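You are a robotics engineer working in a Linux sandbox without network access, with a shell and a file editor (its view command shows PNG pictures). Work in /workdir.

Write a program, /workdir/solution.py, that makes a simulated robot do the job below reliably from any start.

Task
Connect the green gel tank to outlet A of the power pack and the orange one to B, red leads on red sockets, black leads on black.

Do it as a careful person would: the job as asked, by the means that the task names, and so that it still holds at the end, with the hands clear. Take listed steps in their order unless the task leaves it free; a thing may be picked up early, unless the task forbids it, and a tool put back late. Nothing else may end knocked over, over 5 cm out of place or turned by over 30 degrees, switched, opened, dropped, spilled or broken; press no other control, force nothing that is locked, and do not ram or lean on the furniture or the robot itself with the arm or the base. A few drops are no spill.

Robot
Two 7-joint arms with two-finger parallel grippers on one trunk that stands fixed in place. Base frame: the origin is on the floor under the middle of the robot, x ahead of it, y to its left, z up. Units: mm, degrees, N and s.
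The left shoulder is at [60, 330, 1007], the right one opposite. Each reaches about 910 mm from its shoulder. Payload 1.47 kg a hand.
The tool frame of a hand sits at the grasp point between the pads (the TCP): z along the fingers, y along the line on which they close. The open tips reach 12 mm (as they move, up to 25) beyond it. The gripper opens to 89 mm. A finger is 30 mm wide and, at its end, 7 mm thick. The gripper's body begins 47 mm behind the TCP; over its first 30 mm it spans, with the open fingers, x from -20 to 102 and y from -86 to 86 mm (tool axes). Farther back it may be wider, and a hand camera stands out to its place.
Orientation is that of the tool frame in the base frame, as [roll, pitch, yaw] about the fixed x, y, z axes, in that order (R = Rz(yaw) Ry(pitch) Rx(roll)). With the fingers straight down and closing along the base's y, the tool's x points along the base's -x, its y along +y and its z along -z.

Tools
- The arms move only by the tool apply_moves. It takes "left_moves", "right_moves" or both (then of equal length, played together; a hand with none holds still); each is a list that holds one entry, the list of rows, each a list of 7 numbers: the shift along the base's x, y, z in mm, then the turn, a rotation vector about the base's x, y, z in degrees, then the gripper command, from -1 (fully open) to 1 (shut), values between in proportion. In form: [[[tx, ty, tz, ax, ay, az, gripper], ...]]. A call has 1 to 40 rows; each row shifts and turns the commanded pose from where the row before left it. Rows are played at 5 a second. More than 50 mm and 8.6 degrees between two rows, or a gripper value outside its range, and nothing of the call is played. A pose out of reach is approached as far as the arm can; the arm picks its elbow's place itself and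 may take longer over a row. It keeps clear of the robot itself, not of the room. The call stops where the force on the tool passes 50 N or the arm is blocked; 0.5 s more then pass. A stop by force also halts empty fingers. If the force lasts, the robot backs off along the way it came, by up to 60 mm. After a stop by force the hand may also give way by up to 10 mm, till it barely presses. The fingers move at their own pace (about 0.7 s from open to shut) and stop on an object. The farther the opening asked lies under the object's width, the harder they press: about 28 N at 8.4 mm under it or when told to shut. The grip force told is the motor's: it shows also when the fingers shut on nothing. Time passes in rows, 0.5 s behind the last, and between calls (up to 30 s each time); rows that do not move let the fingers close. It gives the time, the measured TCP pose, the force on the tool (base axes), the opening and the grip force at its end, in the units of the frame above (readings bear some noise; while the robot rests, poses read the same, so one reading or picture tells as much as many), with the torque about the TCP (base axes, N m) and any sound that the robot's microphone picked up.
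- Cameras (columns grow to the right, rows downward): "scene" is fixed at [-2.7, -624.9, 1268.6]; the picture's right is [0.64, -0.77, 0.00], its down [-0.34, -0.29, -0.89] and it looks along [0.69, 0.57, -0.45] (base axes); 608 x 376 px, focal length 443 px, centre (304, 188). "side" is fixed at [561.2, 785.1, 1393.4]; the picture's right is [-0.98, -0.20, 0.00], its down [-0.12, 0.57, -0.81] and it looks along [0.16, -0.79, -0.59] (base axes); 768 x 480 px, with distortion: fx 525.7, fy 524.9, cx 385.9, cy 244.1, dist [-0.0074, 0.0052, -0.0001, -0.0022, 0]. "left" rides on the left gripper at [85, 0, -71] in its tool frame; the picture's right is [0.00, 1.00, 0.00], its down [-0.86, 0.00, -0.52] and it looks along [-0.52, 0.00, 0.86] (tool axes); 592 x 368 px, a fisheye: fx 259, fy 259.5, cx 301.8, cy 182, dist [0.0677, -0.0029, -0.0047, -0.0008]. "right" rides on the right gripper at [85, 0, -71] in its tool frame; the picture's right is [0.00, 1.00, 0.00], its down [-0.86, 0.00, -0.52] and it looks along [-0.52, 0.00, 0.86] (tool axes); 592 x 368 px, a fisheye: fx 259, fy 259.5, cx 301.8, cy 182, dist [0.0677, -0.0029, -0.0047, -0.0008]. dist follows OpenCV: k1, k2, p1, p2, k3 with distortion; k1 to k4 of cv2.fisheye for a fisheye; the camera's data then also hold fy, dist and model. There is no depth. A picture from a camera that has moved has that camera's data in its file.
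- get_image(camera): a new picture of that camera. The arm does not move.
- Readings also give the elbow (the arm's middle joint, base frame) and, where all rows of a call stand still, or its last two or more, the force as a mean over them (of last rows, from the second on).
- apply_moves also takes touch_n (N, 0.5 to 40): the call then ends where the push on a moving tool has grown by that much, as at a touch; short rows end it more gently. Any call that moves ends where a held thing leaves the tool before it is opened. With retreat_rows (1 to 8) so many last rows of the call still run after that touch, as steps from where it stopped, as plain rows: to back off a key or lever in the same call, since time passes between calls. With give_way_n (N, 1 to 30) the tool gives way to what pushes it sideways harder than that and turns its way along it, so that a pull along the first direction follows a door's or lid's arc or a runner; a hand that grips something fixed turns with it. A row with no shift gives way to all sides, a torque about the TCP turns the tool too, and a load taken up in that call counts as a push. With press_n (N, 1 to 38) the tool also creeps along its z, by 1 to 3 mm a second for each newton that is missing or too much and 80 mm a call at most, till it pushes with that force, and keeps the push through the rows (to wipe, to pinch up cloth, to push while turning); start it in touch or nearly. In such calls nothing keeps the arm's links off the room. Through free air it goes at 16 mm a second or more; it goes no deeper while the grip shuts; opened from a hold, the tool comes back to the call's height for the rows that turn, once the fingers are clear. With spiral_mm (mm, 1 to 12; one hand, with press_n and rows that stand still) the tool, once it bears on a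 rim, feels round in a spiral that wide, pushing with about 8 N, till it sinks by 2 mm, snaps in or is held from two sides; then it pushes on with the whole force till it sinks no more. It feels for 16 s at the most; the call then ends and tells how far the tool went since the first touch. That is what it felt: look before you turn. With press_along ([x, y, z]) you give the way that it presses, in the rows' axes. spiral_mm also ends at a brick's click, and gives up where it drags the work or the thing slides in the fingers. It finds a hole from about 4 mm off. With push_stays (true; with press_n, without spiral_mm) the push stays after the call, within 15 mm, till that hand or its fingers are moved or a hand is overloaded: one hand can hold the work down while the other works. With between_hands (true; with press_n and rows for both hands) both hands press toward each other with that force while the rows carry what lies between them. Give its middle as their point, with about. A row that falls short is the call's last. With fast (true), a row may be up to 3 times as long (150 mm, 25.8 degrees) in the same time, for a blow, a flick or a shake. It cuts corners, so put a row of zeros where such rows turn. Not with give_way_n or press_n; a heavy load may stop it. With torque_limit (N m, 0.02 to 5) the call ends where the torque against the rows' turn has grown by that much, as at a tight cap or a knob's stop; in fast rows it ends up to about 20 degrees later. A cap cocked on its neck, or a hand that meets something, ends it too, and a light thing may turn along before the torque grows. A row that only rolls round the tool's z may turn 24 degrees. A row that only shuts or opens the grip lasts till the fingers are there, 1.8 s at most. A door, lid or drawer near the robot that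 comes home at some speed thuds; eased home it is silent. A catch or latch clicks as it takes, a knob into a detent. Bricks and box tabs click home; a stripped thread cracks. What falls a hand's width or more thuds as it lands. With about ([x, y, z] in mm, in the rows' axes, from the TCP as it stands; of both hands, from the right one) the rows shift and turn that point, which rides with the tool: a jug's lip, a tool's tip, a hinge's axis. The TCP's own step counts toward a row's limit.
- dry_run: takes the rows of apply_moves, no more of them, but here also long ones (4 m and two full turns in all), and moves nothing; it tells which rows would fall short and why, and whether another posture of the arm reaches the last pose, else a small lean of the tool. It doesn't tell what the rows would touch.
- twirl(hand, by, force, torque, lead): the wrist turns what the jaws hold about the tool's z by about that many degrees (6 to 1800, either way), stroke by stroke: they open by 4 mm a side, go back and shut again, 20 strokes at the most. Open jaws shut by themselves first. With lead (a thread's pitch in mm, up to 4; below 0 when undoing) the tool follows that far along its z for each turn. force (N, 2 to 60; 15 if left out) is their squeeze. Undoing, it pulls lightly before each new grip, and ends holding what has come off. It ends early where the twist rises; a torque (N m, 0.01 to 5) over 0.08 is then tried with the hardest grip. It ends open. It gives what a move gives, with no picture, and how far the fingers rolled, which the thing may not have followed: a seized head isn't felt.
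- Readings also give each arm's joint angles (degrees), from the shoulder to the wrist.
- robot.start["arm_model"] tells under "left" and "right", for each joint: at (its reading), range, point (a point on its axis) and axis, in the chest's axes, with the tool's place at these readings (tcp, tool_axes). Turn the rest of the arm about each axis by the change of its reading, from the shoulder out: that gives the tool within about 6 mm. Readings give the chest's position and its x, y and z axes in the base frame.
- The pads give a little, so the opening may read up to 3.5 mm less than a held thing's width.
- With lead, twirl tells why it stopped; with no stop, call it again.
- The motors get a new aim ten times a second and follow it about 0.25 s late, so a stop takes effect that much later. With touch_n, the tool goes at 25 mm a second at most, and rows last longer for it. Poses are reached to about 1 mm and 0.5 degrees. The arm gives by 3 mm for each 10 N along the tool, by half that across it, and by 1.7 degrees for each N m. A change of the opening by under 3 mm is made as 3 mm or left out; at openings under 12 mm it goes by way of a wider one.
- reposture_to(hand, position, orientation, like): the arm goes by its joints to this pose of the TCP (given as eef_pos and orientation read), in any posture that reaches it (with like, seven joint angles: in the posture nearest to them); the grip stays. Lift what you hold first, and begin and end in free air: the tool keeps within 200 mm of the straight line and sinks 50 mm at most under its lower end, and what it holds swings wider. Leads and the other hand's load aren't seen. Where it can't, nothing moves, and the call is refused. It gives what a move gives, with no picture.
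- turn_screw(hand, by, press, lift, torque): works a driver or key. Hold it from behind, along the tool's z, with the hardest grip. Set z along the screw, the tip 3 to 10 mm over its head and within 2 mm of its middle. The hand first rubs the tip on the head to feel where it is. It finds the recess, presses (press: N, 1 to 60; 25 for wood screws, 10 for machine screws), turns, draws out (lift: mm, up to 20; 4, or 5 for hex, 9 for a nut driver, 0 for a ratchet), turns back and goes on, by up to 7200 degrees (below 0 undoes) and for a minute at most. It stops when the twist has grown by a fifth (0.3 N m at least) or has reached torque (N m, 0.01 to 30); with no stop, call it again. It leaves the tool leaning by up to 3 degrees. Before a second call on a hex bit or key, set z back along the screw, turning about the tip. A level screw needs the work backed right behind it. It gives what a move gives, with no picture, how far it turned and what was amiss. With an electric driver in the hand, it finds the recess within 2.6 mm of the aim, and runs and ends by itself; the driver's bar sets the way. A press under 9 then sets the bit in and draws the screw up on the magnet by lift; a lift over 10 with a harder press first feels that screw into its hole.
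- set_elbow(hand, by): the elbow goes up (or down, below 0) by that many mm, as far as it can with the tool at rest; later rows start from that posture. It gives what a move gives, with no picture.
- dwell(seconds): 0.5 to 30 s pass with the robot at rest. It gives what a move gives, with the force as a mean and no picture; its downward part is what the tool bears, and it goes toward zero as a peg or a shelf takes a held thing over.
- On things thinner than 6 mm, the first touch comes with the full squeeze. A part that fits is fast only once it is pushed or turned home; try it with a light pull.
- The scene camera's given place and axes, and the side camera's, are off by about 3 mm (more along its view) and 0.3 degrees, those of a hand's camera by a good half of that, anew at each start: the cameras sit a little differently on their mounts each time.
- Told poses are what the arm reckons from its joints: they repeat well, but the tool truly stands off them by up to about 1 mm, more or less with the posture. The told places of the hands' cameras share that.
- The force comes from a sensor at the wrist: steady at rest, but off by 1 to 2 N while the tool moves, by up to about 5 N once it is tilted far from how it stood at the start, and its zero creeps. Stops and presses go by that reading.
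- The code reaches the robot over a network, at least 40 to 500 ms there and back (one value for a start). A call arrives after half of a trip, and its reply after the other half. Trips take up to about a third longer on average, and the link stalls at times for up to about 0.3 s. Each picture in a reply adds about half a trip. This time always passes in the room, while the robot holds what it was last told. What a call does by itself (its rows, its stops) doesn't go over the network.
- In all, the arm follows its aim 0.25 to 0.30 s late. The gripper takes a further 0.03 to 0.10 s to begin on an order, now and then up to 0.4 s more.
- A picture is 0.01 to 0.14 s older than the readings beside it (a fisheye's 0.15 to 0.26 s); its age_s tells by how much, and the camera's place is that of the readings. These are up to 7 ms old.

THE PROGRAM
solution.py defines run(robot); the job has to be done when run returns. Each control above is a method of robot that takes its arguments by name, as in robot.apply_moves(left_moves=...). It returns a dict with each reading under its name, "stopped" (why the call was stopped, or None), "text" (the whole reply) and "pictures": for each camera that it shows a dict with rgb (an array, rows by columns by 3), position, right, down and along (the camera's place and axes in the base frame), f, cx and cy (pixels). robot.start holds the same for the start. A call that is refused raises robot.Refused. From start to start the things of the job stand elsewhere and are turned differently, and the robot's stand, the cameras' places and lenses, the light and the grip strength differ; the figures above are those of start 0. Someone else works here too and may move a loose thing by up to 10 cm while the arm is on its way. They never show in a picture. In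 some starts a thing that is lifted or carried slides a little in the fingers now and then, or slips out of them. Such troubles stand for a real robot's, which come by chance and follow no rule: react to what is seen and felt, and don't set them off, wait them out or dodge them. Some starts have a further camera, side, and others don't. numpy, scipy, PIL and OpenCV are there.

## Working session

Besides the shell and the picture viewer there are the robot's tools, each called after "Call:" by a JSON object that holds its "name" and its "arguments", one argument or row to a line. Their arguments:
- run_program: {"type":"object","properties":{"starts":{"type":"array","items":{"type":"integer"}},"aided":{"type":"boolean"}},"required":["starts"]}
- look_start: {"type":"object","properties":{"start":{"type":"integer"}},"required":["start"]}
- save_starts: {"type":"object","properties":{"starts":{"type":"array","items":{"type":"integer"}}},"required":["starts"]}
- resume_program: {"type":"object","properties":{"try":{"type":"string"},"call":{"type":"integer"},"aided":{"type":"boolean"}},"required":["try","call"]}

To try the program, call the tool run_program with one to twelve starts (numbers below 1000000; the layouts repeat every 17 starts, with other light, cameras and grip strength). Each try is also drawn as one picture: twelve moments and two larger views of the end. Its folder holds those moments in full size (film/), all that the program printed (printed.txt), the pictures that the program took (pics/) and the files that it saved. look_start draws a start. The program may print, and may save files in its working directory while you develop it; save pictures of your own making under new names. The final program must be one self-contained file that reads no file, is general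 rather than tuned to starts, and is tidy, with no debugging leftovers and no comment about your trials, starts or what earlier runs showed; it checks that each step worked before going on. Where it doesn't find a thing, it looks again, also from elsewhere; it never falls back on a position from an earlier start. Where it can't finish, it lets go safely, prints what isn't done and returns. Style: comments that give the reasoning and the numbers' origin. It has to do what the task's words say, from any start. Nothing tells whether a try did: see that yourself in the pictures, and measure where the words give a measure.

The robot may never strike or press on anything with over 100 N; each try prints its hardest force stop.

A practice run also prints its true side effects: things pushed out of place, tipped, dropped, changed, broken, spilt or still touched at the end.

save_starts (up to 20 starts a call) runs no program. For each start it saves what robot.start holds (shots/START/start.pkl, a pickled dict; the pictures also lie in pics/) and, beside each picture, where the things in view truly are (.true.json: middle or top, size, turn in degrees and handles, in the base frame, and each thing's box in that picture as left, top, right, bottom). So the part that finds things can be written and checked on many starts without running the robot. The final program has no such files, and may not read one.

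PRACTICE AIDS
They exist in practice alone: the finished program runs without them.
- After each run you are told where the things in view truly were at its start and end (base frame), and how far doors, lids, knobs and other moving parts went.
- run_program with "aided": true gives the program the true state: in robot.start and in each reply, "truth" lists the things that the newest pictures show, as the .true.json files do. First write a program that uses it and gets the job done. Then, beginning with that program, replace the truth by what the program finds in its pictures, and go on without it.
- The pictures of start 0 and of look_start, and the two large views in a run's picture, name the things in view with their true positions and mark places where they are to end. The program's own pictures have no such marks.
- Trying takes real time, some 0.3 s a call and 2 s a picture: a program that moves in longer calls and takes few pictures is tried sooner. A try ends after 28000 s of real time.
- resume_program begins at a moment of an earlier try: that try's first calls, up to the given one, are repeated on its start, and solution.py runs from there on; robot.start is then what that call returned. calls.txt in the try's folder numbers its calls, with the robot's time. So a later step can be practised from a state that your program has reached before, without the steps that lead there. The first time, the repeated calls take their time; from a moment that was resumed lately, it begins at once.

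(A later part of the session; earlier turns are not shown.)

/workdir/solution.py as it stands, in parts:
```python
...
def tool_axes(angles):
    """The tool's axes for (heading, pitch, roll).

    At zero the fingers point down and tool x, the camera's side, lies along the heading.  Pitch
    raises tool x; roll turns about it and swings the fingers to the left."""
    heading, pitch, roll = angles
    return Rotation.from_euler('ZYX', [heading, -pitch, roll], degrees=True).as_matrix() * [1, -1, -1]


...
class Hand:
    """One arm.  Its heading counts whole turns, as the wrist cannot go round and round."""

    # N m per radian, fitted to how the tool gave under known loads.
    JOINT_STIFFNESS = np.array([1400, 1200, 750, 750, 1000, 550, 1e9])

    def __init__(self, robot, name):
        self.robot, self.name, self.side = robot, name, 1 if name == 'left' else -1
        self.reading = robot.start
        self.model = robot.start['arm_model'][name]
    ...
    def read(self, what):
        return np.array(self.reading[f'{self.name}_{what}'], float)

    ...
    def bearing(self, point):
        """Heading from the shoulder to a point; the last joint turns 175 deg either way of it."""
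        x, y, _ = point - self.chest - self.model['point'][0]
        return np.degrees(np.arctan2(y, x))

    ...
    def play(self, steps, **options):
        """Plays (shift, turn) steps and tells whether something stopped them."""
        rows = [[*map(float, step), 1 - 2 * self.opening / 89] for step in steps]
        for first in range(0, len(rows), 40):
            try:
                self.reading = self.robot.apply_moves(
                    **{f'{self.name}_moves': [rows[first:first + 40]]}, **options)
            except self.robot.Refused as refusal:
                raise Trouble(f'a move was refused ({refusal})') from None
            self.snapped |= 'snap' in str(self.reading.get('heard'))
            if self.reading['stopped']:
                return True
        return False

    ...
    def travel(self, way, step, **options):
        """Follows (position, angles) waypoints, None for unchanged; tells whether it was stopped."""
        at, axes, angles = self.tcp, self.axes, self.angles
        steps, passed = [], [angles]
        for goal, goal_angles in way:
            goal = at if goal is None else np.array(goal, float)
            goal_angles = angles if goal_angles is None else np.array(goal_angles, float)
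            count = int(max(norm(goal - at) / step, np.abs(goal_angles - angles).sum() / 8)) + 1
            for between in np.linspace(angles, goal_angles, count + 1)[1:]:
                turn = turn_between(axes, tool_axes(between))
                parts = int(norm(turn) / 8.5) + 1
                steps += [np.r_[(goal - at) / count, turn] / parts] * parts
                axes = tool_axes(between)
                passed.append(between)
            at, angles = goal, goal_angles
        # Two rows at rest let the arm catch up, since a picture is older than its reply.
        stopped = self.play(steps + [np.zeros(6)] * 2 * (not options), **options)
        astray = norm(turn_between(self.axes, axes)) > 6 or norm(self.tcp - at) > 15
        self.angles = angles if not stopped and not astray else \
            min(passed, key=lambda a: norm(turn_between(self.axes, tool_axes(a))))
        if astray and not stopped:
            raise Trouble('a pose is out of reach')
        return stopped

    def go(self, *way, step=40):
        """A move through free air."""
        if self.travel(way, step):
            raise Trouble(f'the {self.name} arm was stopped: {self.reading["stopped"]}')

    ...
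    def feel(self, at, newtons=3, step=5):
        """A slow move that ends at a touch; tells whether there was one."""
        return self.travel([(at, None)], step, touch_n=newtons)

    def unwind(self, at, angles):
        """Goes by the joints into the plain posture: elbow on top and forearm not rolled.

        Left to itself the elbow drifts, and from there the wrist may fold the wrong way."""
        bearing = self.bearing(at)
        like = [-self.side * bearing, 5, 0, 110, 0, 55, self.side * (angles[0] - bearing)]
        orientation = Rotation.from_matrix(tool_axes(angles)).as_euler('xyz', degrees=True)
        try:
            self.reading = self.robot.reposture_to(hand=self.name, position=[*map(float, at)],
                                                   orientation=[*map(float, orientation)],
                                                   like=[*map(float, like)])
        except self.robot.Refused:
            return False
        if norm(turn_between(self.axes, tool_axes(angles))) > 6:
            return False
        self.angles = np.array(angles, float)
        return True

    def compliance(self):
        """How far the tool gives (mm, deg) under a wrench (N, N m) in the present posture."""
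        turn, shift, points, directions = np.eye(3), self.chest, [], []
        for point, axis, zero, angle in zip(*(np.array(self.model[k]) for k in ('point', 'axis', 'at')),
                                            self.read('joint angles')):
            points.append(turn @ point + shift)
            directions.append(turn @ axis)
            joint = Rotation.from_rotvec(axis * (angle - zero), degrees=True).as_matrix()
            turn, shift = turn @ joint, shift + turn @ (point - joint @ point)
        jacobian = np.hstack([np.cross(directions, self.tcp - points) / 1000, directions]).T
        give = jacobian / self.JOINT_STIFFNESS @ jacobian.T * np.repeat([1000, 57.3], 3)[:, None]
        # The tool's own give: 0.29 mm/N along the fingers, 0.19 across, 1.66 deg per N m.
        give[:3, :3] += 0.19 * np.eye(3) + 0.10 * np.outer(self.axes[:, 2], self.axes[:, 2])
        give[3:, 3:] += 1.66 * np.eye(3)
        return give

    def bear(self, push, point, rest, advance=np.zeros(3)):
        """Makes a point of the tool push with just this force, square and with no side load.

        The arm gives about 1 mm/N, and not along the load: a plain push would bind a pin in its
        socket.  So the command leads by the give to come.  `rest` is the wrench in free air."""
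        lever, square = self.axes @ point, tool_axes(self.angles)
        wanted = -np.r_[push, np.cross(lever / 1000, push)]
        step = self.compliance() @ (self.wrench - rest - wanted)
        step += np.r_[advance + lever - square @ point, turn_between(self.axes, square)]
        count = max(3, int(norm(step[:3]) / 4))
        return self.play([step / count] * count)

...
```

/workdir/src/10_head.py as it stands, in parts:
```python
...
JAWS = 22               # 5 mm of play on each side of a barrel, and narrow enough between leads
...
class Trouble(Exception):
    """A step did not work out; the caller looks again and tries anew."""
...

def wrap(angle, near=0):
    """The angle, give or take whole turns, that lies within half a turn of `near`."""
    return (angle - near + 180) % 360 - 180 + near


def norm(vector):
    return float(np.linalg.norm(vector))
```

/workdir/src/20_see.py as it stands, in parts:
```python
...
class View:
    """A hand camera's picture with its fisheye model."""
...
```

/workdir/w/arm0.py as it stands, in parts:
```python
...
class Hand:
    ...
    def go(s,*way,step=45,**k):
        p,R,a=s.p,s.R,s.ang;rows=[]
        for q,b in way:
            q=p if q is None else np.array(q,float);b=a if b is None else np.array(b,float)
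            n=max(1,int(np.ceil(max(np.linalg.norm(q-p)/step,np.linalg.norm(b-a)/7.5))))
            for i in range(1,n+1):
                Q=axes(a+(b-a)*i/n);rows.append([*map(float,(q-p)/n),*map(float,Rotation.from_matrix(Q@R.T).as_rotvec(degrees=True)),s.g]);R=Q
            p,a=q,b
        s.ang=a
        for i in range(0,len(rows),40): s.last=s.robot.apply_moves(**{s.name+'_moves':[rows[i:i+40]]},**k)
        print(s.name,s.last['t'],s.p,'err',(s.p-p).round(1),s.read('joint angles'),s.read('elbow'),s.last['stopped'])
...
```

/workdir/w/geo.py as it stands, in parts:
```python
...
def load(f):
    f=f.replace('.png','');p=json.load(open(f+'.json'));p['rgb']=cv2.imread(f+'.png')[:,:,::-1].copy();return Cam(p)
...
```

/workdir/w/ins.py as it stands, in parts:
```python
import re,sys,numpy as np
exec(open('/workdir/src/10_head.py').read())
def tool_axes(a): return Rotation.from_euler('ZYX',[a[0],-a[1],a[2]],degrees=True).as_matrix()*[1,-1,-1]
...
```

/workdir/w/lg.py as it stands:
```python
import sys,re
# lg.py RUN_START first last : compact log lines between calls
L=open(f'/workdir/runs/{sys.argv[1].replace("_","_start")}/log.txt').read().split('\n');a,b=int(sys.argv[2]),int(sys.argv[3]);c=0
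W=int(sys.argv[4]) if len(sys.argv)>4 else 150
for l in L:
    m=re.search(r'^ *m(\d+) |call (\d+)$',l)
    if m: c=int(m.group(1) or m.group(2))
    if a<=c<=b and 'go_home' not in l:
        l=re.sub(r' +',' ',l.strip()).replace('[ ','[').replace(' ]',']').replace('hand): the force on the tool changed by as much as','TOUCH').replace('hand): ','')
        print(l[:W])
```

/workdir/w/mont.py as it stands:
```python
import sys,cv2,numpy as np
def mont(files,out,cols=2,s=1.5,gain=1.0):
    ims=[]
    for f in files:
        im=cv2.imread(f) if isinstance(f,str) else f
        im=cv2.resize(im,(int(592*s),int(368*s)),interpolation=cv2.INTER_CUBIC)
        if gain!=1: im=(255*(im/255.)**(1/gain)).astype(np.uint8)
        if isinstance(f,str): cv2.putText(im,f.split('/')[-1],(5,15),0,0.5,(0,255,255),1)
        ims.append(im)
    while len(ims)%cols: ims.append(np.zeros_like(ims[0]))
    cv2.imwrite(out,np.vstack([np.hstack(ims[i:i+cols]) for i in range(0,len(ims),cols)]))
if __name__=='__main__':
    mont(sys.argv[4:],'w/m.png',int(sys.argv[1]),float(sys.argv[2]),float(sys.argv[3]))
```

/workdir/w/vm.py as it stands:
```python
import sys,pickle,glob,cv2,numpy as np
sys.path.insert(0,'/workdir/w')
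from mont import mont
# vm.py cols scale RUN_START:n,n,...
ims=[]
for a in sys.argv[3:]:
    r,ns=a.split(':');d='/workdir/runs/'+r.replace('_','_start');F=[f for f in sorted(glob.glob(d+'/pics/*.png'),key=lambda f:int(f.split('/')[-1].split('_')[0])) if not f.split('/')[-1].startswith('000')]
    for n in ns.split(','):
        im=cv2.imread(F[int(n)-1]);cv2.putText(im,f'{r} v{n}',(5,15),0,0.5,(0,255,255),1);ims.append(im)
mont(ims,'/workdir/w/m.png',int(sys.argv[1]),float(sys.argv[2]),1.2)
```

```bash
cd /workdir && python3 w/lg.py 009_1 326 340 150 | grep -v '^v[0-9]\|^held\|^= find_pl\|^= near'; echo ...; python3 w/lg.py 009_1 497 514 170 | grep -v '^held\|^= near' | cut -c1-170
```

```text
m326 r t581 3 [589.4 -335.3 839.7] F [0.1 -0.8 -0.7] w 11.20 J [-43 39 17 122 91 78 -160] ez1202
< push_home True
m327 r t582 1 [589.5 -335.4 839.7] F [0.1 -0.7 0.3] w 22.00 J [-43 40 17 121 90 78 -160] ez1201
> withdraw right (orange red False) call 327
m328 r t584 6 [564.5 -372. 844.] F [0.2 -0.4 0.3] w 22.00 J [-47 38 14 123 86 82 -160] ez1206
m329 r t588 16 [518.7 -438.6 970.8] F [0.5 -0.5 0.2] w 22.00 J [-43 15 6 110 49 87 -64] ez1276
m330 r t590 10 [614.9 -446. 1020.8] F [0.7 -0.8 0.8] w 22.00 J [-26 3 13 111 6 46 -17] ez1296
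> connect right (orange red True) call 330
> pick_up right red call 330
> spot_plug right red call 330
= find_tank v58 orange [676. -318.4 802.6] (230 180) -> (0.59 ([675.7 -318.9 802.6] -177.79))
= find_pack v58 [734.9 -126.4 834.6] (190 200) -> (0.45 ([734.5 -127.4 834.6] -4.18))
< spot_plug ([713.8 -551.3 746.6] 55.06 red 0.84 0.00)
> close_look right ([713.8 -551.3 746.6] 55.06 red 0.84 0.00) call 331
m332 r t596 12 [699.8 -631.9 896.8] F [0.4 -0.3 0.6] w 22.00 J [-28 61 10 35 -9 84 -78] ez1102
m334 r t598 4 [698.2 -574.6 856.4] F [0.6 -0.4 0.5] w 22.00 J [-27 51 11 60 -9 70 -70] ez1150
< close_look ([712.9 -554.5 746.6] 54.31 red 0.99 0.00)
m336 r t600 3 [716.2 -549.8 850.1] F [0.5 -0.4 0.2] w 22.00 J [-24 54 11 56 -9 71 -69] ez1136
m337 r t605 15 [716.7 -549. 781.1] F [0.4 -0.6 1.] w 22.00 J [-24 59 10 58 -10 64 -68] ez1114
m338 r t607 3 [716.7 -549.1 778.3] F [0.5 -0.4 0.4] w 22.00 J [-24 58 10 60 -10 62 -68] ez1117
m339 r t608 3 [716.4 -549.3 779.6] F [0.3 -0.4 0.3] w 22.00 J [-24 59 10 59 -10 63 -69] ez1114
m340 r t610 12 [717. -549.4 766.] F [0.3 0. 1.5] w 22.00 J [-24 60 10 59 -10 62 -68] ez1106 TOUCH
...
m497 r t914 12 [528.6 -458.8 777.4] F [0.4 -0.3 0.9] w 22.40 J [-26 21 11 125 -8 34 -12] ez1262 TOUCH
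!! pick_up Trouble('the fingers did not come down beside the plug')
> recover right call 497
m498 r t915 1 [528.8 -458.9 777.6] F [0.4 -0.3 0.9] w 22.40 J [-26 21 11 125 -8 34 -12] ez1263
m499 r t917 6 [528.1 -459. 827.7] F [0.2 0. 0.3] w 22.40 J [-27 15 12 124 -4 42 -14] ez1277
m500 r t919 10 [615. -446.7 1020.4] F [0.2 0. 0.3] w 22.40 J [-26 3 13 111 5 46 -16] ez1297
> connect right (orange black False) call 500
> pick_up right black call 500
> spot_plug right black call 500
v88 right (r [559 -219 834] -148 1) (r [518 -469 746] -91 90)
= find_tank v88 orange [557.8 -296.8 802.6] (230 180) -> (0.52 ([557.8 -296.8 802.6] 88.45))
= find_pack v88 [734.6 -126.8 834.6] (190 200) -> (0.46 ([734.8 -127.1 834.6] -4.08))
= find_plugs v88 [684.5 -446.8 746.6] (260 330) -> (([520.5 -467. 746.6] -0.62 red 0.82 0.06) ([522.9 -135.1 746.6] 149.57 red 0.41 0.21))
= find_plugs v88 [684.5 -446.8 808.6] (260 330) -> (([548.5 -463.4 808.6] 0.92 red 0.72 0.05))
= find_plugs v88 [684.5 -446.8 840.6] (260 330) -> (([563.4 -461.3 840.6] 1.43 red 0.61 0.04))
m502 r t927 5 [723.6 -486.9 1020.2] F [-0.2 0.1 -0.2] w 22.40 J [-23 27 11 79 0 55 -14] ez1245
v89 right (r [559 -219 834] -148 1) (r [518 -469 746] -91 90)
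= find_tank v89 orange [557.8 -296.8 802.6] (230 180) -> (0.42 ([560.9 -297.8 802.6] 88.31))
= find_pack v89 [734.8 -127.1 834.6] (190 200) -> (0.46 ([735.5 -128. 834.6] -4.15))
= find_plugs v89 [793.4 -486.6 746.6] (260 330) -> ()
= find_plugs v89 [793.4 -486.6 808.6] (260 330) -> (([567.4 -470. 808.6] -0.87 red 0.86 0.01))
= find_plugs v89 [793.4 -486.6 840.6] (260 330) -> (([592.4 -471.6 840.6] -0.00 red 0.81 0.01) ([559.7 -215.5 840.6] 144.24 red 0.54 0.01))
m504 r t935 7 [544.8 -546.9 1020.8] F [0.3 0.1 0.3] w 22.40 J [-35 -3 7 117 13 48 -34] ez1302
v90 right (r [559 -219 834] -148 1) (r [518 -469 746] -91 90)
= find_tank v90 orange [560.9 -297.8 802.6] (230 180) -> (0.66 ([556.1 -296. 802.6] 88.20))
= find_pack v90 [735.5 -128. 834.6] (190 200) -> (0.09 ([733.8 -128.3 834.6] -4.46))
= find_plugs v90 [614.6 -547. 746.6] (260 330) -> (([519.5 -467.8 746.6] -1.43 red 1.06 0.05))
= find_plugs v90 [614.6 -547. 808.6] (260 330) -> (([535.6 -481.4 808.6] -1.29 red 0.97 0.05))
= find_plugs v90 [614.6 -547. 840.6] (260 330) -> (([544.5 -488.4 840.6] -1.19 red 0.89 0.05))
m506 r t944 9 [575.4 -276.9 1020.8] F [0. -0.1 0.4] w 22.40 J [-20 -7 26 122 2 45 5] ez1304
v91 right (r [559 -219 834] -148 1) (r [518 -469 746] -91 90)
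= find_tank v91 orange [556.1 -296. 802.6] (230 180) -> (0.48 ([557.6 -291.9 802.6] 88.69))
= find_pack v91 [735.5 -128. 834.6] (190 200) -> (0.44 ([734.8 -125.4 834.6] -4.13))
= find_plugs v91 [645.2 -276.8 746.6] (260 330) -> (([520.2 -465.1 746.6] -0.38 red 0.89 0.04) ([587.3 -596.4 746.6] 172.76 black 0.47 0.00))
< spot_plug ([587.3 -596.4 746.6] 172.76 black 0.47 0.00)
> close_look right ([587.3 -596.4 746.6] 172.76 black 0.47 0.00) call 507
m508 r t952 28 [611.3 -659.3 896.4] F [-0.2 -0.2 0.4] w 22.40 J [-34 38 5 75 -3 67 158] ez1205
v92 right (r [518 -469 746] -91 90)
= find_plugs v92 [587.3 -596.4 746.6] (130 130) -> (([521.8 -473.3 746.6] -8.93 red 0.65 0.02))
!! close_look Trouble('the plug is not where it was seen')
> recover right call 509
m510 r t954 1 [611.3 -659.1 896.5] F [0. -0.1 0.4] w 22.40 J [-34 38 5 75 -3 67 158] ez1206
m511 r t956 6 [611.8 -659. 946.5] F [0.1 0. 0.3] w 22.40 J [-34 36 4 70 -3 74 158] ez1213
m512 r t962 30 [614.5 -445.4 1022.1] F [-0.1 -0.3 0.] w 22.40 J [-45 4 32 111 4 47 -15] ez1297
= unwind right [614.8 -445.4 1020.6] (0 20 0) -> True
> pick_up right black call 513
> spot_plug right black call 513
v93 right (r [559 -219 834] -148 1) (r [518 -469 746] -91 90)
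= find_tank v93 orange [557.6 -291.9 802.6] (230 180) -> (0.52 ([558.1 -296.5 802.6] 88.26))
= find_pack v93 [734.8 -125.4 834.6] (190 200) -> (0.46 ([734.9 -126.9 834.6] -4.07))
= find_plugs v93 [684.9 -445.3 746.6] (260 330) -> ()
= find_plugs v93 [684.9 -445.3 808.6] (260 330) -> (([548.9 -462.9 808.6] 0.59 red 0.66 0.04) ([545.3 -185.6 808.6] 149.04 red 0.43 0.16))
= find_plugs v93 [684.9 -445.3 840.6] (260 330) -> (([557. -212. 840.6] 148.82 red 0.41 0.12))
```

```bash
cd /workdir && cat w/kin.py | head -40; python3 - <<'E'
import pickle,numpy as np
s=pickle.load(open('/workdir/shots/0/start.pkl','rb'));m=s['arm_model']['left']
np.set_printoptions(precision=2,suppress=True)
for k in m: print(k,np.array(m[k]).round(2).tolist())
print([k for k in s])
import glob
print([np.round(pickle.load(open(f,'rb'))['chest position']).tolist() for f in sorted(glob.glob('/workdir/shots/*/start.pkl'))])
E
```

```text
import numpy as np,pickle
from scipy.spatial.transform import Rotation as Rot
def chain(m,q):
    R=np.eye(3);t=np.array([0,0,1007.]);P=[];A=[]
    for p,a,q0,qi in zip(m['point'],m['axis'],m['at'],q):
        p=np.array(p);a=np.array(a)/np.linalg.norm(a)
        P.append(R@p+t);A.append(R@a)
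        Q=Rot.from_rotvec(a*(qi-q0),degrees=True).as_matrix()
        t=t+R@(p-Q@p);R=R@Q
    return np.array(P),np.array(A),R@np.array(m['tcp'])+t,R@np.array(m['tool_axes']).T
def jac(m,q):
    P,A,p,R=chain(m,q)
    return np.vstack([np.cross(A,p-P).T/1000,A.T])
at [40.02, -12.57, -13.47, 118.59, -3.04, 73.67, -152.3]
range [[-175.0, 175.0], [-116.0, 118.0], [-175.0, 175.0], [-3.0, 181.0], [-175.0, 175.0], [-95.0, 178.0], [-175.0, 175.0]]
point [[60.0, 330.0, 0.0], [60.0, 330.0, 0.0], [11.2, 371.0, 286.0], [57.2, 348.3, 297.1], [369.3, 189.0, 275.1], [369.3, 189.0, 275.1], [436.6, 153.7, 178.0]]
axis [[0.0, 0.0, -1.0], [0.64, 0.77, 0.0], [0.17, -0.14, -0.98], [0.45, 0.89, -0.05], [-0.85, 0.45, 0.28], [0.46, 0.89, 0.0], [0.0, -0.0, 1.0]]Traceback (most recent call last):
  File "<stdin>", line 4, in <module>
numpy._core._exceptions._UFuncOutputCastingError: Cannot cast ufunc 'multiply' output from dtype('float64') to dtype('bool') with casting rule 'same_kind'
```

```bash
cd /workdir && python3 - <<'E'
import pickle,numpy as np,glob
s=pickle.load(open('/workdir/shots/0/start.pkl','rb'));m=s['arm_model']['left']
print({k:m[k] for k in m if k not in('at','range','point','axis')})
print([k for k in s])
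print([np.round(pickle.load(open(f,'rb'))['chest position']).astype(int).tolist() for f in sorted(glob.glob('/workdir/shots/*/start.pkl'))])
P=np.array(m['point']);print(np.linalg.norm(P[3]-P[1]),np.linalg.norm(P[5]-P[3]),np.linalg.norm(P[6]-P[5]),m['tcp']-P[5])
E
```

```text
{'slides': [False, False, False, False, False, False, False], 'tcp': [436.6, 153.7, 28.3], 'tool_axes': [[-1.0, 0.0003, 0.0], [0.0003, 1.0, 0.0002], [0.0, 0.0002, -1.0]]}
['stopped', 'text', 't', 'left_eef_pos', 'left_orientation', 'left_wrist_force', 'left_torque', 'left_gripper_width', 'left_gripper_force', 'left_joint angles', 'left_elbow', 'right_eef_pos', 'right_orientation', 'right_wrist_force', 'right_torque', 'right_gripper_width', 'right_gripper_force', 'right_joint angles', 'right_elbow', 'chest position', 'chest axes', 'pictures', 'arm_model']
[[0, 0, 1007], [0, 0, 1007], [0, 0, 1007], [0, 0, 1007], [0, 0, 1007], [0, 0, 1007], [0, 0, 1007], [0, 0, 1007], [0, 0, 1007], [0, 0, 1007], [0, 0, 1007], [0, 0, 1007], [0, 0, 1007], [0, 0, 1007], [0, 0, 1007], [0, 0, 1007], [0, 0, 1007]]
297.6762335155429 351.0938620938851 123.30364958102419 [  67.3  -35.3 -246.8]
```

```bash
cd /workdir && cp -r src w/src_009
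cat > src/30_hand.py <<'E'

# ---------------------------------------------------------------------------------------- moving

def tool_axes(angles):
    """The tool's axes for (heading, pitch, roll).

    At zero the fingers point down and tool x, the camera's side, lies along the heading.  Pitch
    raises tool x; roll turns about it and swings the fingers to the left."""
    heading, pitch, roll = angles
    return Rotation.from_euler('ZYX', [heading, -pitch, roll], degrees=True).as_matrix() * [1, -1, -1]


def turn_between(a, b):
    return Rotation.from_matrix(b @ a.T).as_rotvec(degrees=True)


class Link:
    """The robot and its latest reply, which holds the readings of both arms."""

    def __init__(self, robot):
        self.robot, self.reply = robot, robot.start

    def call(self, tool, **arguments):
        try:
            self.reply = getattr(self.robot, tool)(**arguments)
        except self.robot.Refused as refusal:
            raise Trouble(f'{tool} was refused ({refusal})') from None
        return self.reply


class Hand:
    """One arm.  Its heading counts whole turns, as the wrist cannot go round and round."""

    # N m per radian, fitted to how the tool gives under known loads.
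    JOINT_STIFFNESS = np.array([1400, 1200, 750, 750, 1000, 550, 1e9])

    def __init__(self, link, name):
        self.link, self.name, self.side = link, name, 1 if name == 'left' else -1
        self.model = link.reply['arm_model'][name]
        self.chest = np.array(link.reply['chest position'], float)
        self.shoulder = self.chest + self.model['point'][0]
        picture = link.reply['pictures'][name]
        self.mount = (self.axes.T @ (picture['position'] - self.tcp),
                      self.axes.T @ np.column_stack([picture[k] for k in ('right', 'down', 'along')]))
        self.camera_shift = np.zeros(3)
        self.opening = JAWS
        wound = self.bearing(self.tcp) + self.side * self.read('joint angles')[6]
        self.angles = np.array([wrap(heading_of(self.axes[:, 0]), wound), 0, 0])
        self.tip = None                 # of the held plug's pin, in the tool frame
        self.snapped = False

    def read(self, what):
        return np.array(self.link.reply[f'{self.name}_{what}'], float)

    @property
    def tcp(self):
        return self.read('eef_pos')

    @property
    def axes(self):
        return Rotation.from_euler('xyz', self.read('orientation'), degrees=True).as_matrix()

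    @property
    def wrench(self):
        return np.r_[self.read('wrist_force'), self.read('torque')]

    def bearing(self, point):
        """Heading from the shoulder to a point; the last joint turns 175 deg either way of it."""
        return heading_of(point - self.shoulder)

    def reaches(self, at, angles):
        """By the arm's model the wrist is 247 mm behind the TCP and 76 aside; it gets 649 far."""
        fingers = tool_axes(angles)[:, 2]
        offset = at - 247 * fingers - self.shoulder
        return np.hypot(offset @ fingers, norm(np.cross(offset, fingers)) - 76) < 638

    def look(self):
        picture = self.link.robot.get_image(camera=self.name)['pictures'][self.name]
        return View(picture, self.mount, self.camera_shift, float(self.read('gripper_width')))

    def play(self, steps, **options):
        """Plays (shift, turn) steps and tells whether something stopped them."""
        rows = [[*map(float, step), 1 - 2 * self.opening / 89] for step in steps]
        for first in range(0, len(rows), 40):
            reply = self.link.call('apply_moves', **{f'{self.name}_moves': [rows[first:first + 40]]},
                                   **options)
            self.snapped |= 'snap' in str(reply.get('heard'))
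            if reply['stopped']:
                return True
        return False

    def grip(self, opening):
        self.opening = opening
        self.play([np.zeros(6)])

    def press(self, push, **options):
        """Stands for two seconds, in which the robot builds up this push."""
        self.play([np.zeros(6)] * 10, press_n=norm(push), press_along=list(push / norm(push)),
                  **options)

    def travel(self, way, step, **options):
        """Follows (position, angles) waypoints, None for unchanged; tells whether it was stopped."""
        at, axes, angles = self.tcp, self.axes, self.angles
        steps, passed = [], [angles]
        for goal, goal_angles in way:
            goal = at if goal is None else np.array(goal, float)
            goal_angles = angles if goal_angles is None else np.array(goal_angles, float)
            count = int(max(norm(goal - at) / step, np.abs(goal_angles - angles).sum() / 8)) + 1
            for between in np.linspace(angles, goal_angles, count + 1)[1:]:
                turn = turn_between(axes, tool_axes(between))
                parts = int(norm(turn) / 8.5) + 1
                steps += [np.r_[(goal - at) / count, turn] / parts] * parts
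                axes = tool_axes(between)
                passed.append(between)
            at, angles = goal, goal_angles
        # A row at rest lets the arm catch up, since a picture is older than its reply.
        stopped = self.play(steps + [np.zeros(6)] * (not options), **options)
        astray = norm(turn_between(self.axes, axes)) > 6 or norm(self.tcp - at) > 15
        self.angles = angles if not stopped and not astray else \
            min(passed, key=lambda a: norm(turn_between(self.axes, tool_axes(a))))
        if astray and not stopped:
            raise Trouble('a pose is out of reach')
        return stopped

    def go(self, *way, step=40):
        """A move through free air."""
        if self.travel(way, step):
            raise Trouble(f'the {self.name} arm was stopped: {self.link.reply["stopped"]}')

    def haul(self, *way):
        """A move on which a lead may catch; 4.5 N at a corner would swing a tank round.

        The force reading drifts as the tool tilts, so the way keeps its pitch and roll."""
        if self.travel(way, 10, touch_n=3):
            raise Trouble('the lead caught on something or slipped')

    def feel(self, at, newtons=3, step=5):
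        """A slow move that ends at a touch; tells whether there was one."""
        return self.travel([(at, None)], step, touch_n=newtons)

    def unwind(self, at, angles):
        """Goes by the joints into the plain posture: elbow on top and forearm not rolled.

        Left to itself the elbow drifts, and from there the wrist may fold the wrong way."""
        bearing = self.bearing(at)
        like = [-self.side * bearing, 5, 0, 110, 0, 55, self.side * (angles[0] - bearing)]
        orientation = Rotation.from_matrix(tool_axes(angles)).as_euler('xyz', degrees=True)
        self.link.call('reposture_to', hand=self.name, position=[*map(float, at)],
                       orientation=[*map(float, orientation)], like=[*map(float, like)])
        if norm(turn_between(self.axes, tool_axes(angles))) > 6:
            raise Trouble('the arm did not get back into its plain posture')
        self.angles = np.array(angles, float)

    def compliance(self):
        """How far the tool gives (mm, deg) under a wrench (N, N m) in the present posture."""
        turn, shift, points, directions = np.eye(3), self.chest, [], []
        for point, axis, zero, angle in zip(*(np.array(self.model[k]) for k in ('point', 'axis', 'at')),
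                                            self.read('joint angles')):
            points.append(turn @ point + shift)
            directions.append(turn @ axis)
            joint = Rotation.from_rotvec(axis * (angle - zero), degrees=True).as_matrix()
            turn, shift = turn @ joint, shift + turn @ (point - joint @ point)
        jacobian = np.hstack([np.cross(directions, self.tcp - points) / 1000, directions]).T
        give = jacobian / self.JOINT_STIFFNESS @ jacobian.T * np.repeat([1000, 57.3], 3)[:, None]
        # The tool's own give: 0.29 mm/N along the fingers, 0.19 across, 1.66 deg per N m.
        give[:3, :3] += 0.19 * np.eye(3) + 0.10 * np.outer(self.axes[:, 2], self.axes[:, 2])
        give[3:, 3:] += 1.66 * np.eye(3)
        return give

    def bear(self, push, point, rest, advance=np.zeros(3)):
        """Makes a point of the tool push with just this force, square and with no side load.

        The arm gives about 1 mm/N, and not along the load: a plain push would bind a pin in its
        socket.  So the command leads by the give to come.  `rest` is the wrench in free air."""
        lever, square = self.axes @ point, tool_axes(self.angles)
        wanted = -np.r_[push, np.cross(lever / 1000, push)]
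        step = self.compliance() @ (self.wrench - rest - wanted)
        step += np.r_[advance + lever - square @ point, turn_between(self.axes, square)]
        count = max(3, int(norm(step[:3]) / 4))
        return self.play([step / count] * count)

    def unload(self, point, rest):
        for _ in range(2):
            self.bear(np.zeros(3), point, rest)

    def holds_plug(self):
        # The barrel is 12 mm thick; the pads give up to 3.5, and a cable beside it adds up to 3.
        return self.opening == 0 and 8.5 < self.read('gripper_width') < 15.5

E
python3 - <<'E'
p='/workdir/src/10_head.py';s=open(p).read()
s=s.replace('''def wrap(angle''','''def heading_of(vector):
    return float(np.degrees(np.arctan2(vector[1], vector[0])))


def wrap(angle''')
open(p,'w').write(s)
E
python3 w/vm.py 3 0.72 009_10:2,72,80 009_1:36,30,29
```

```text
(no output)
```

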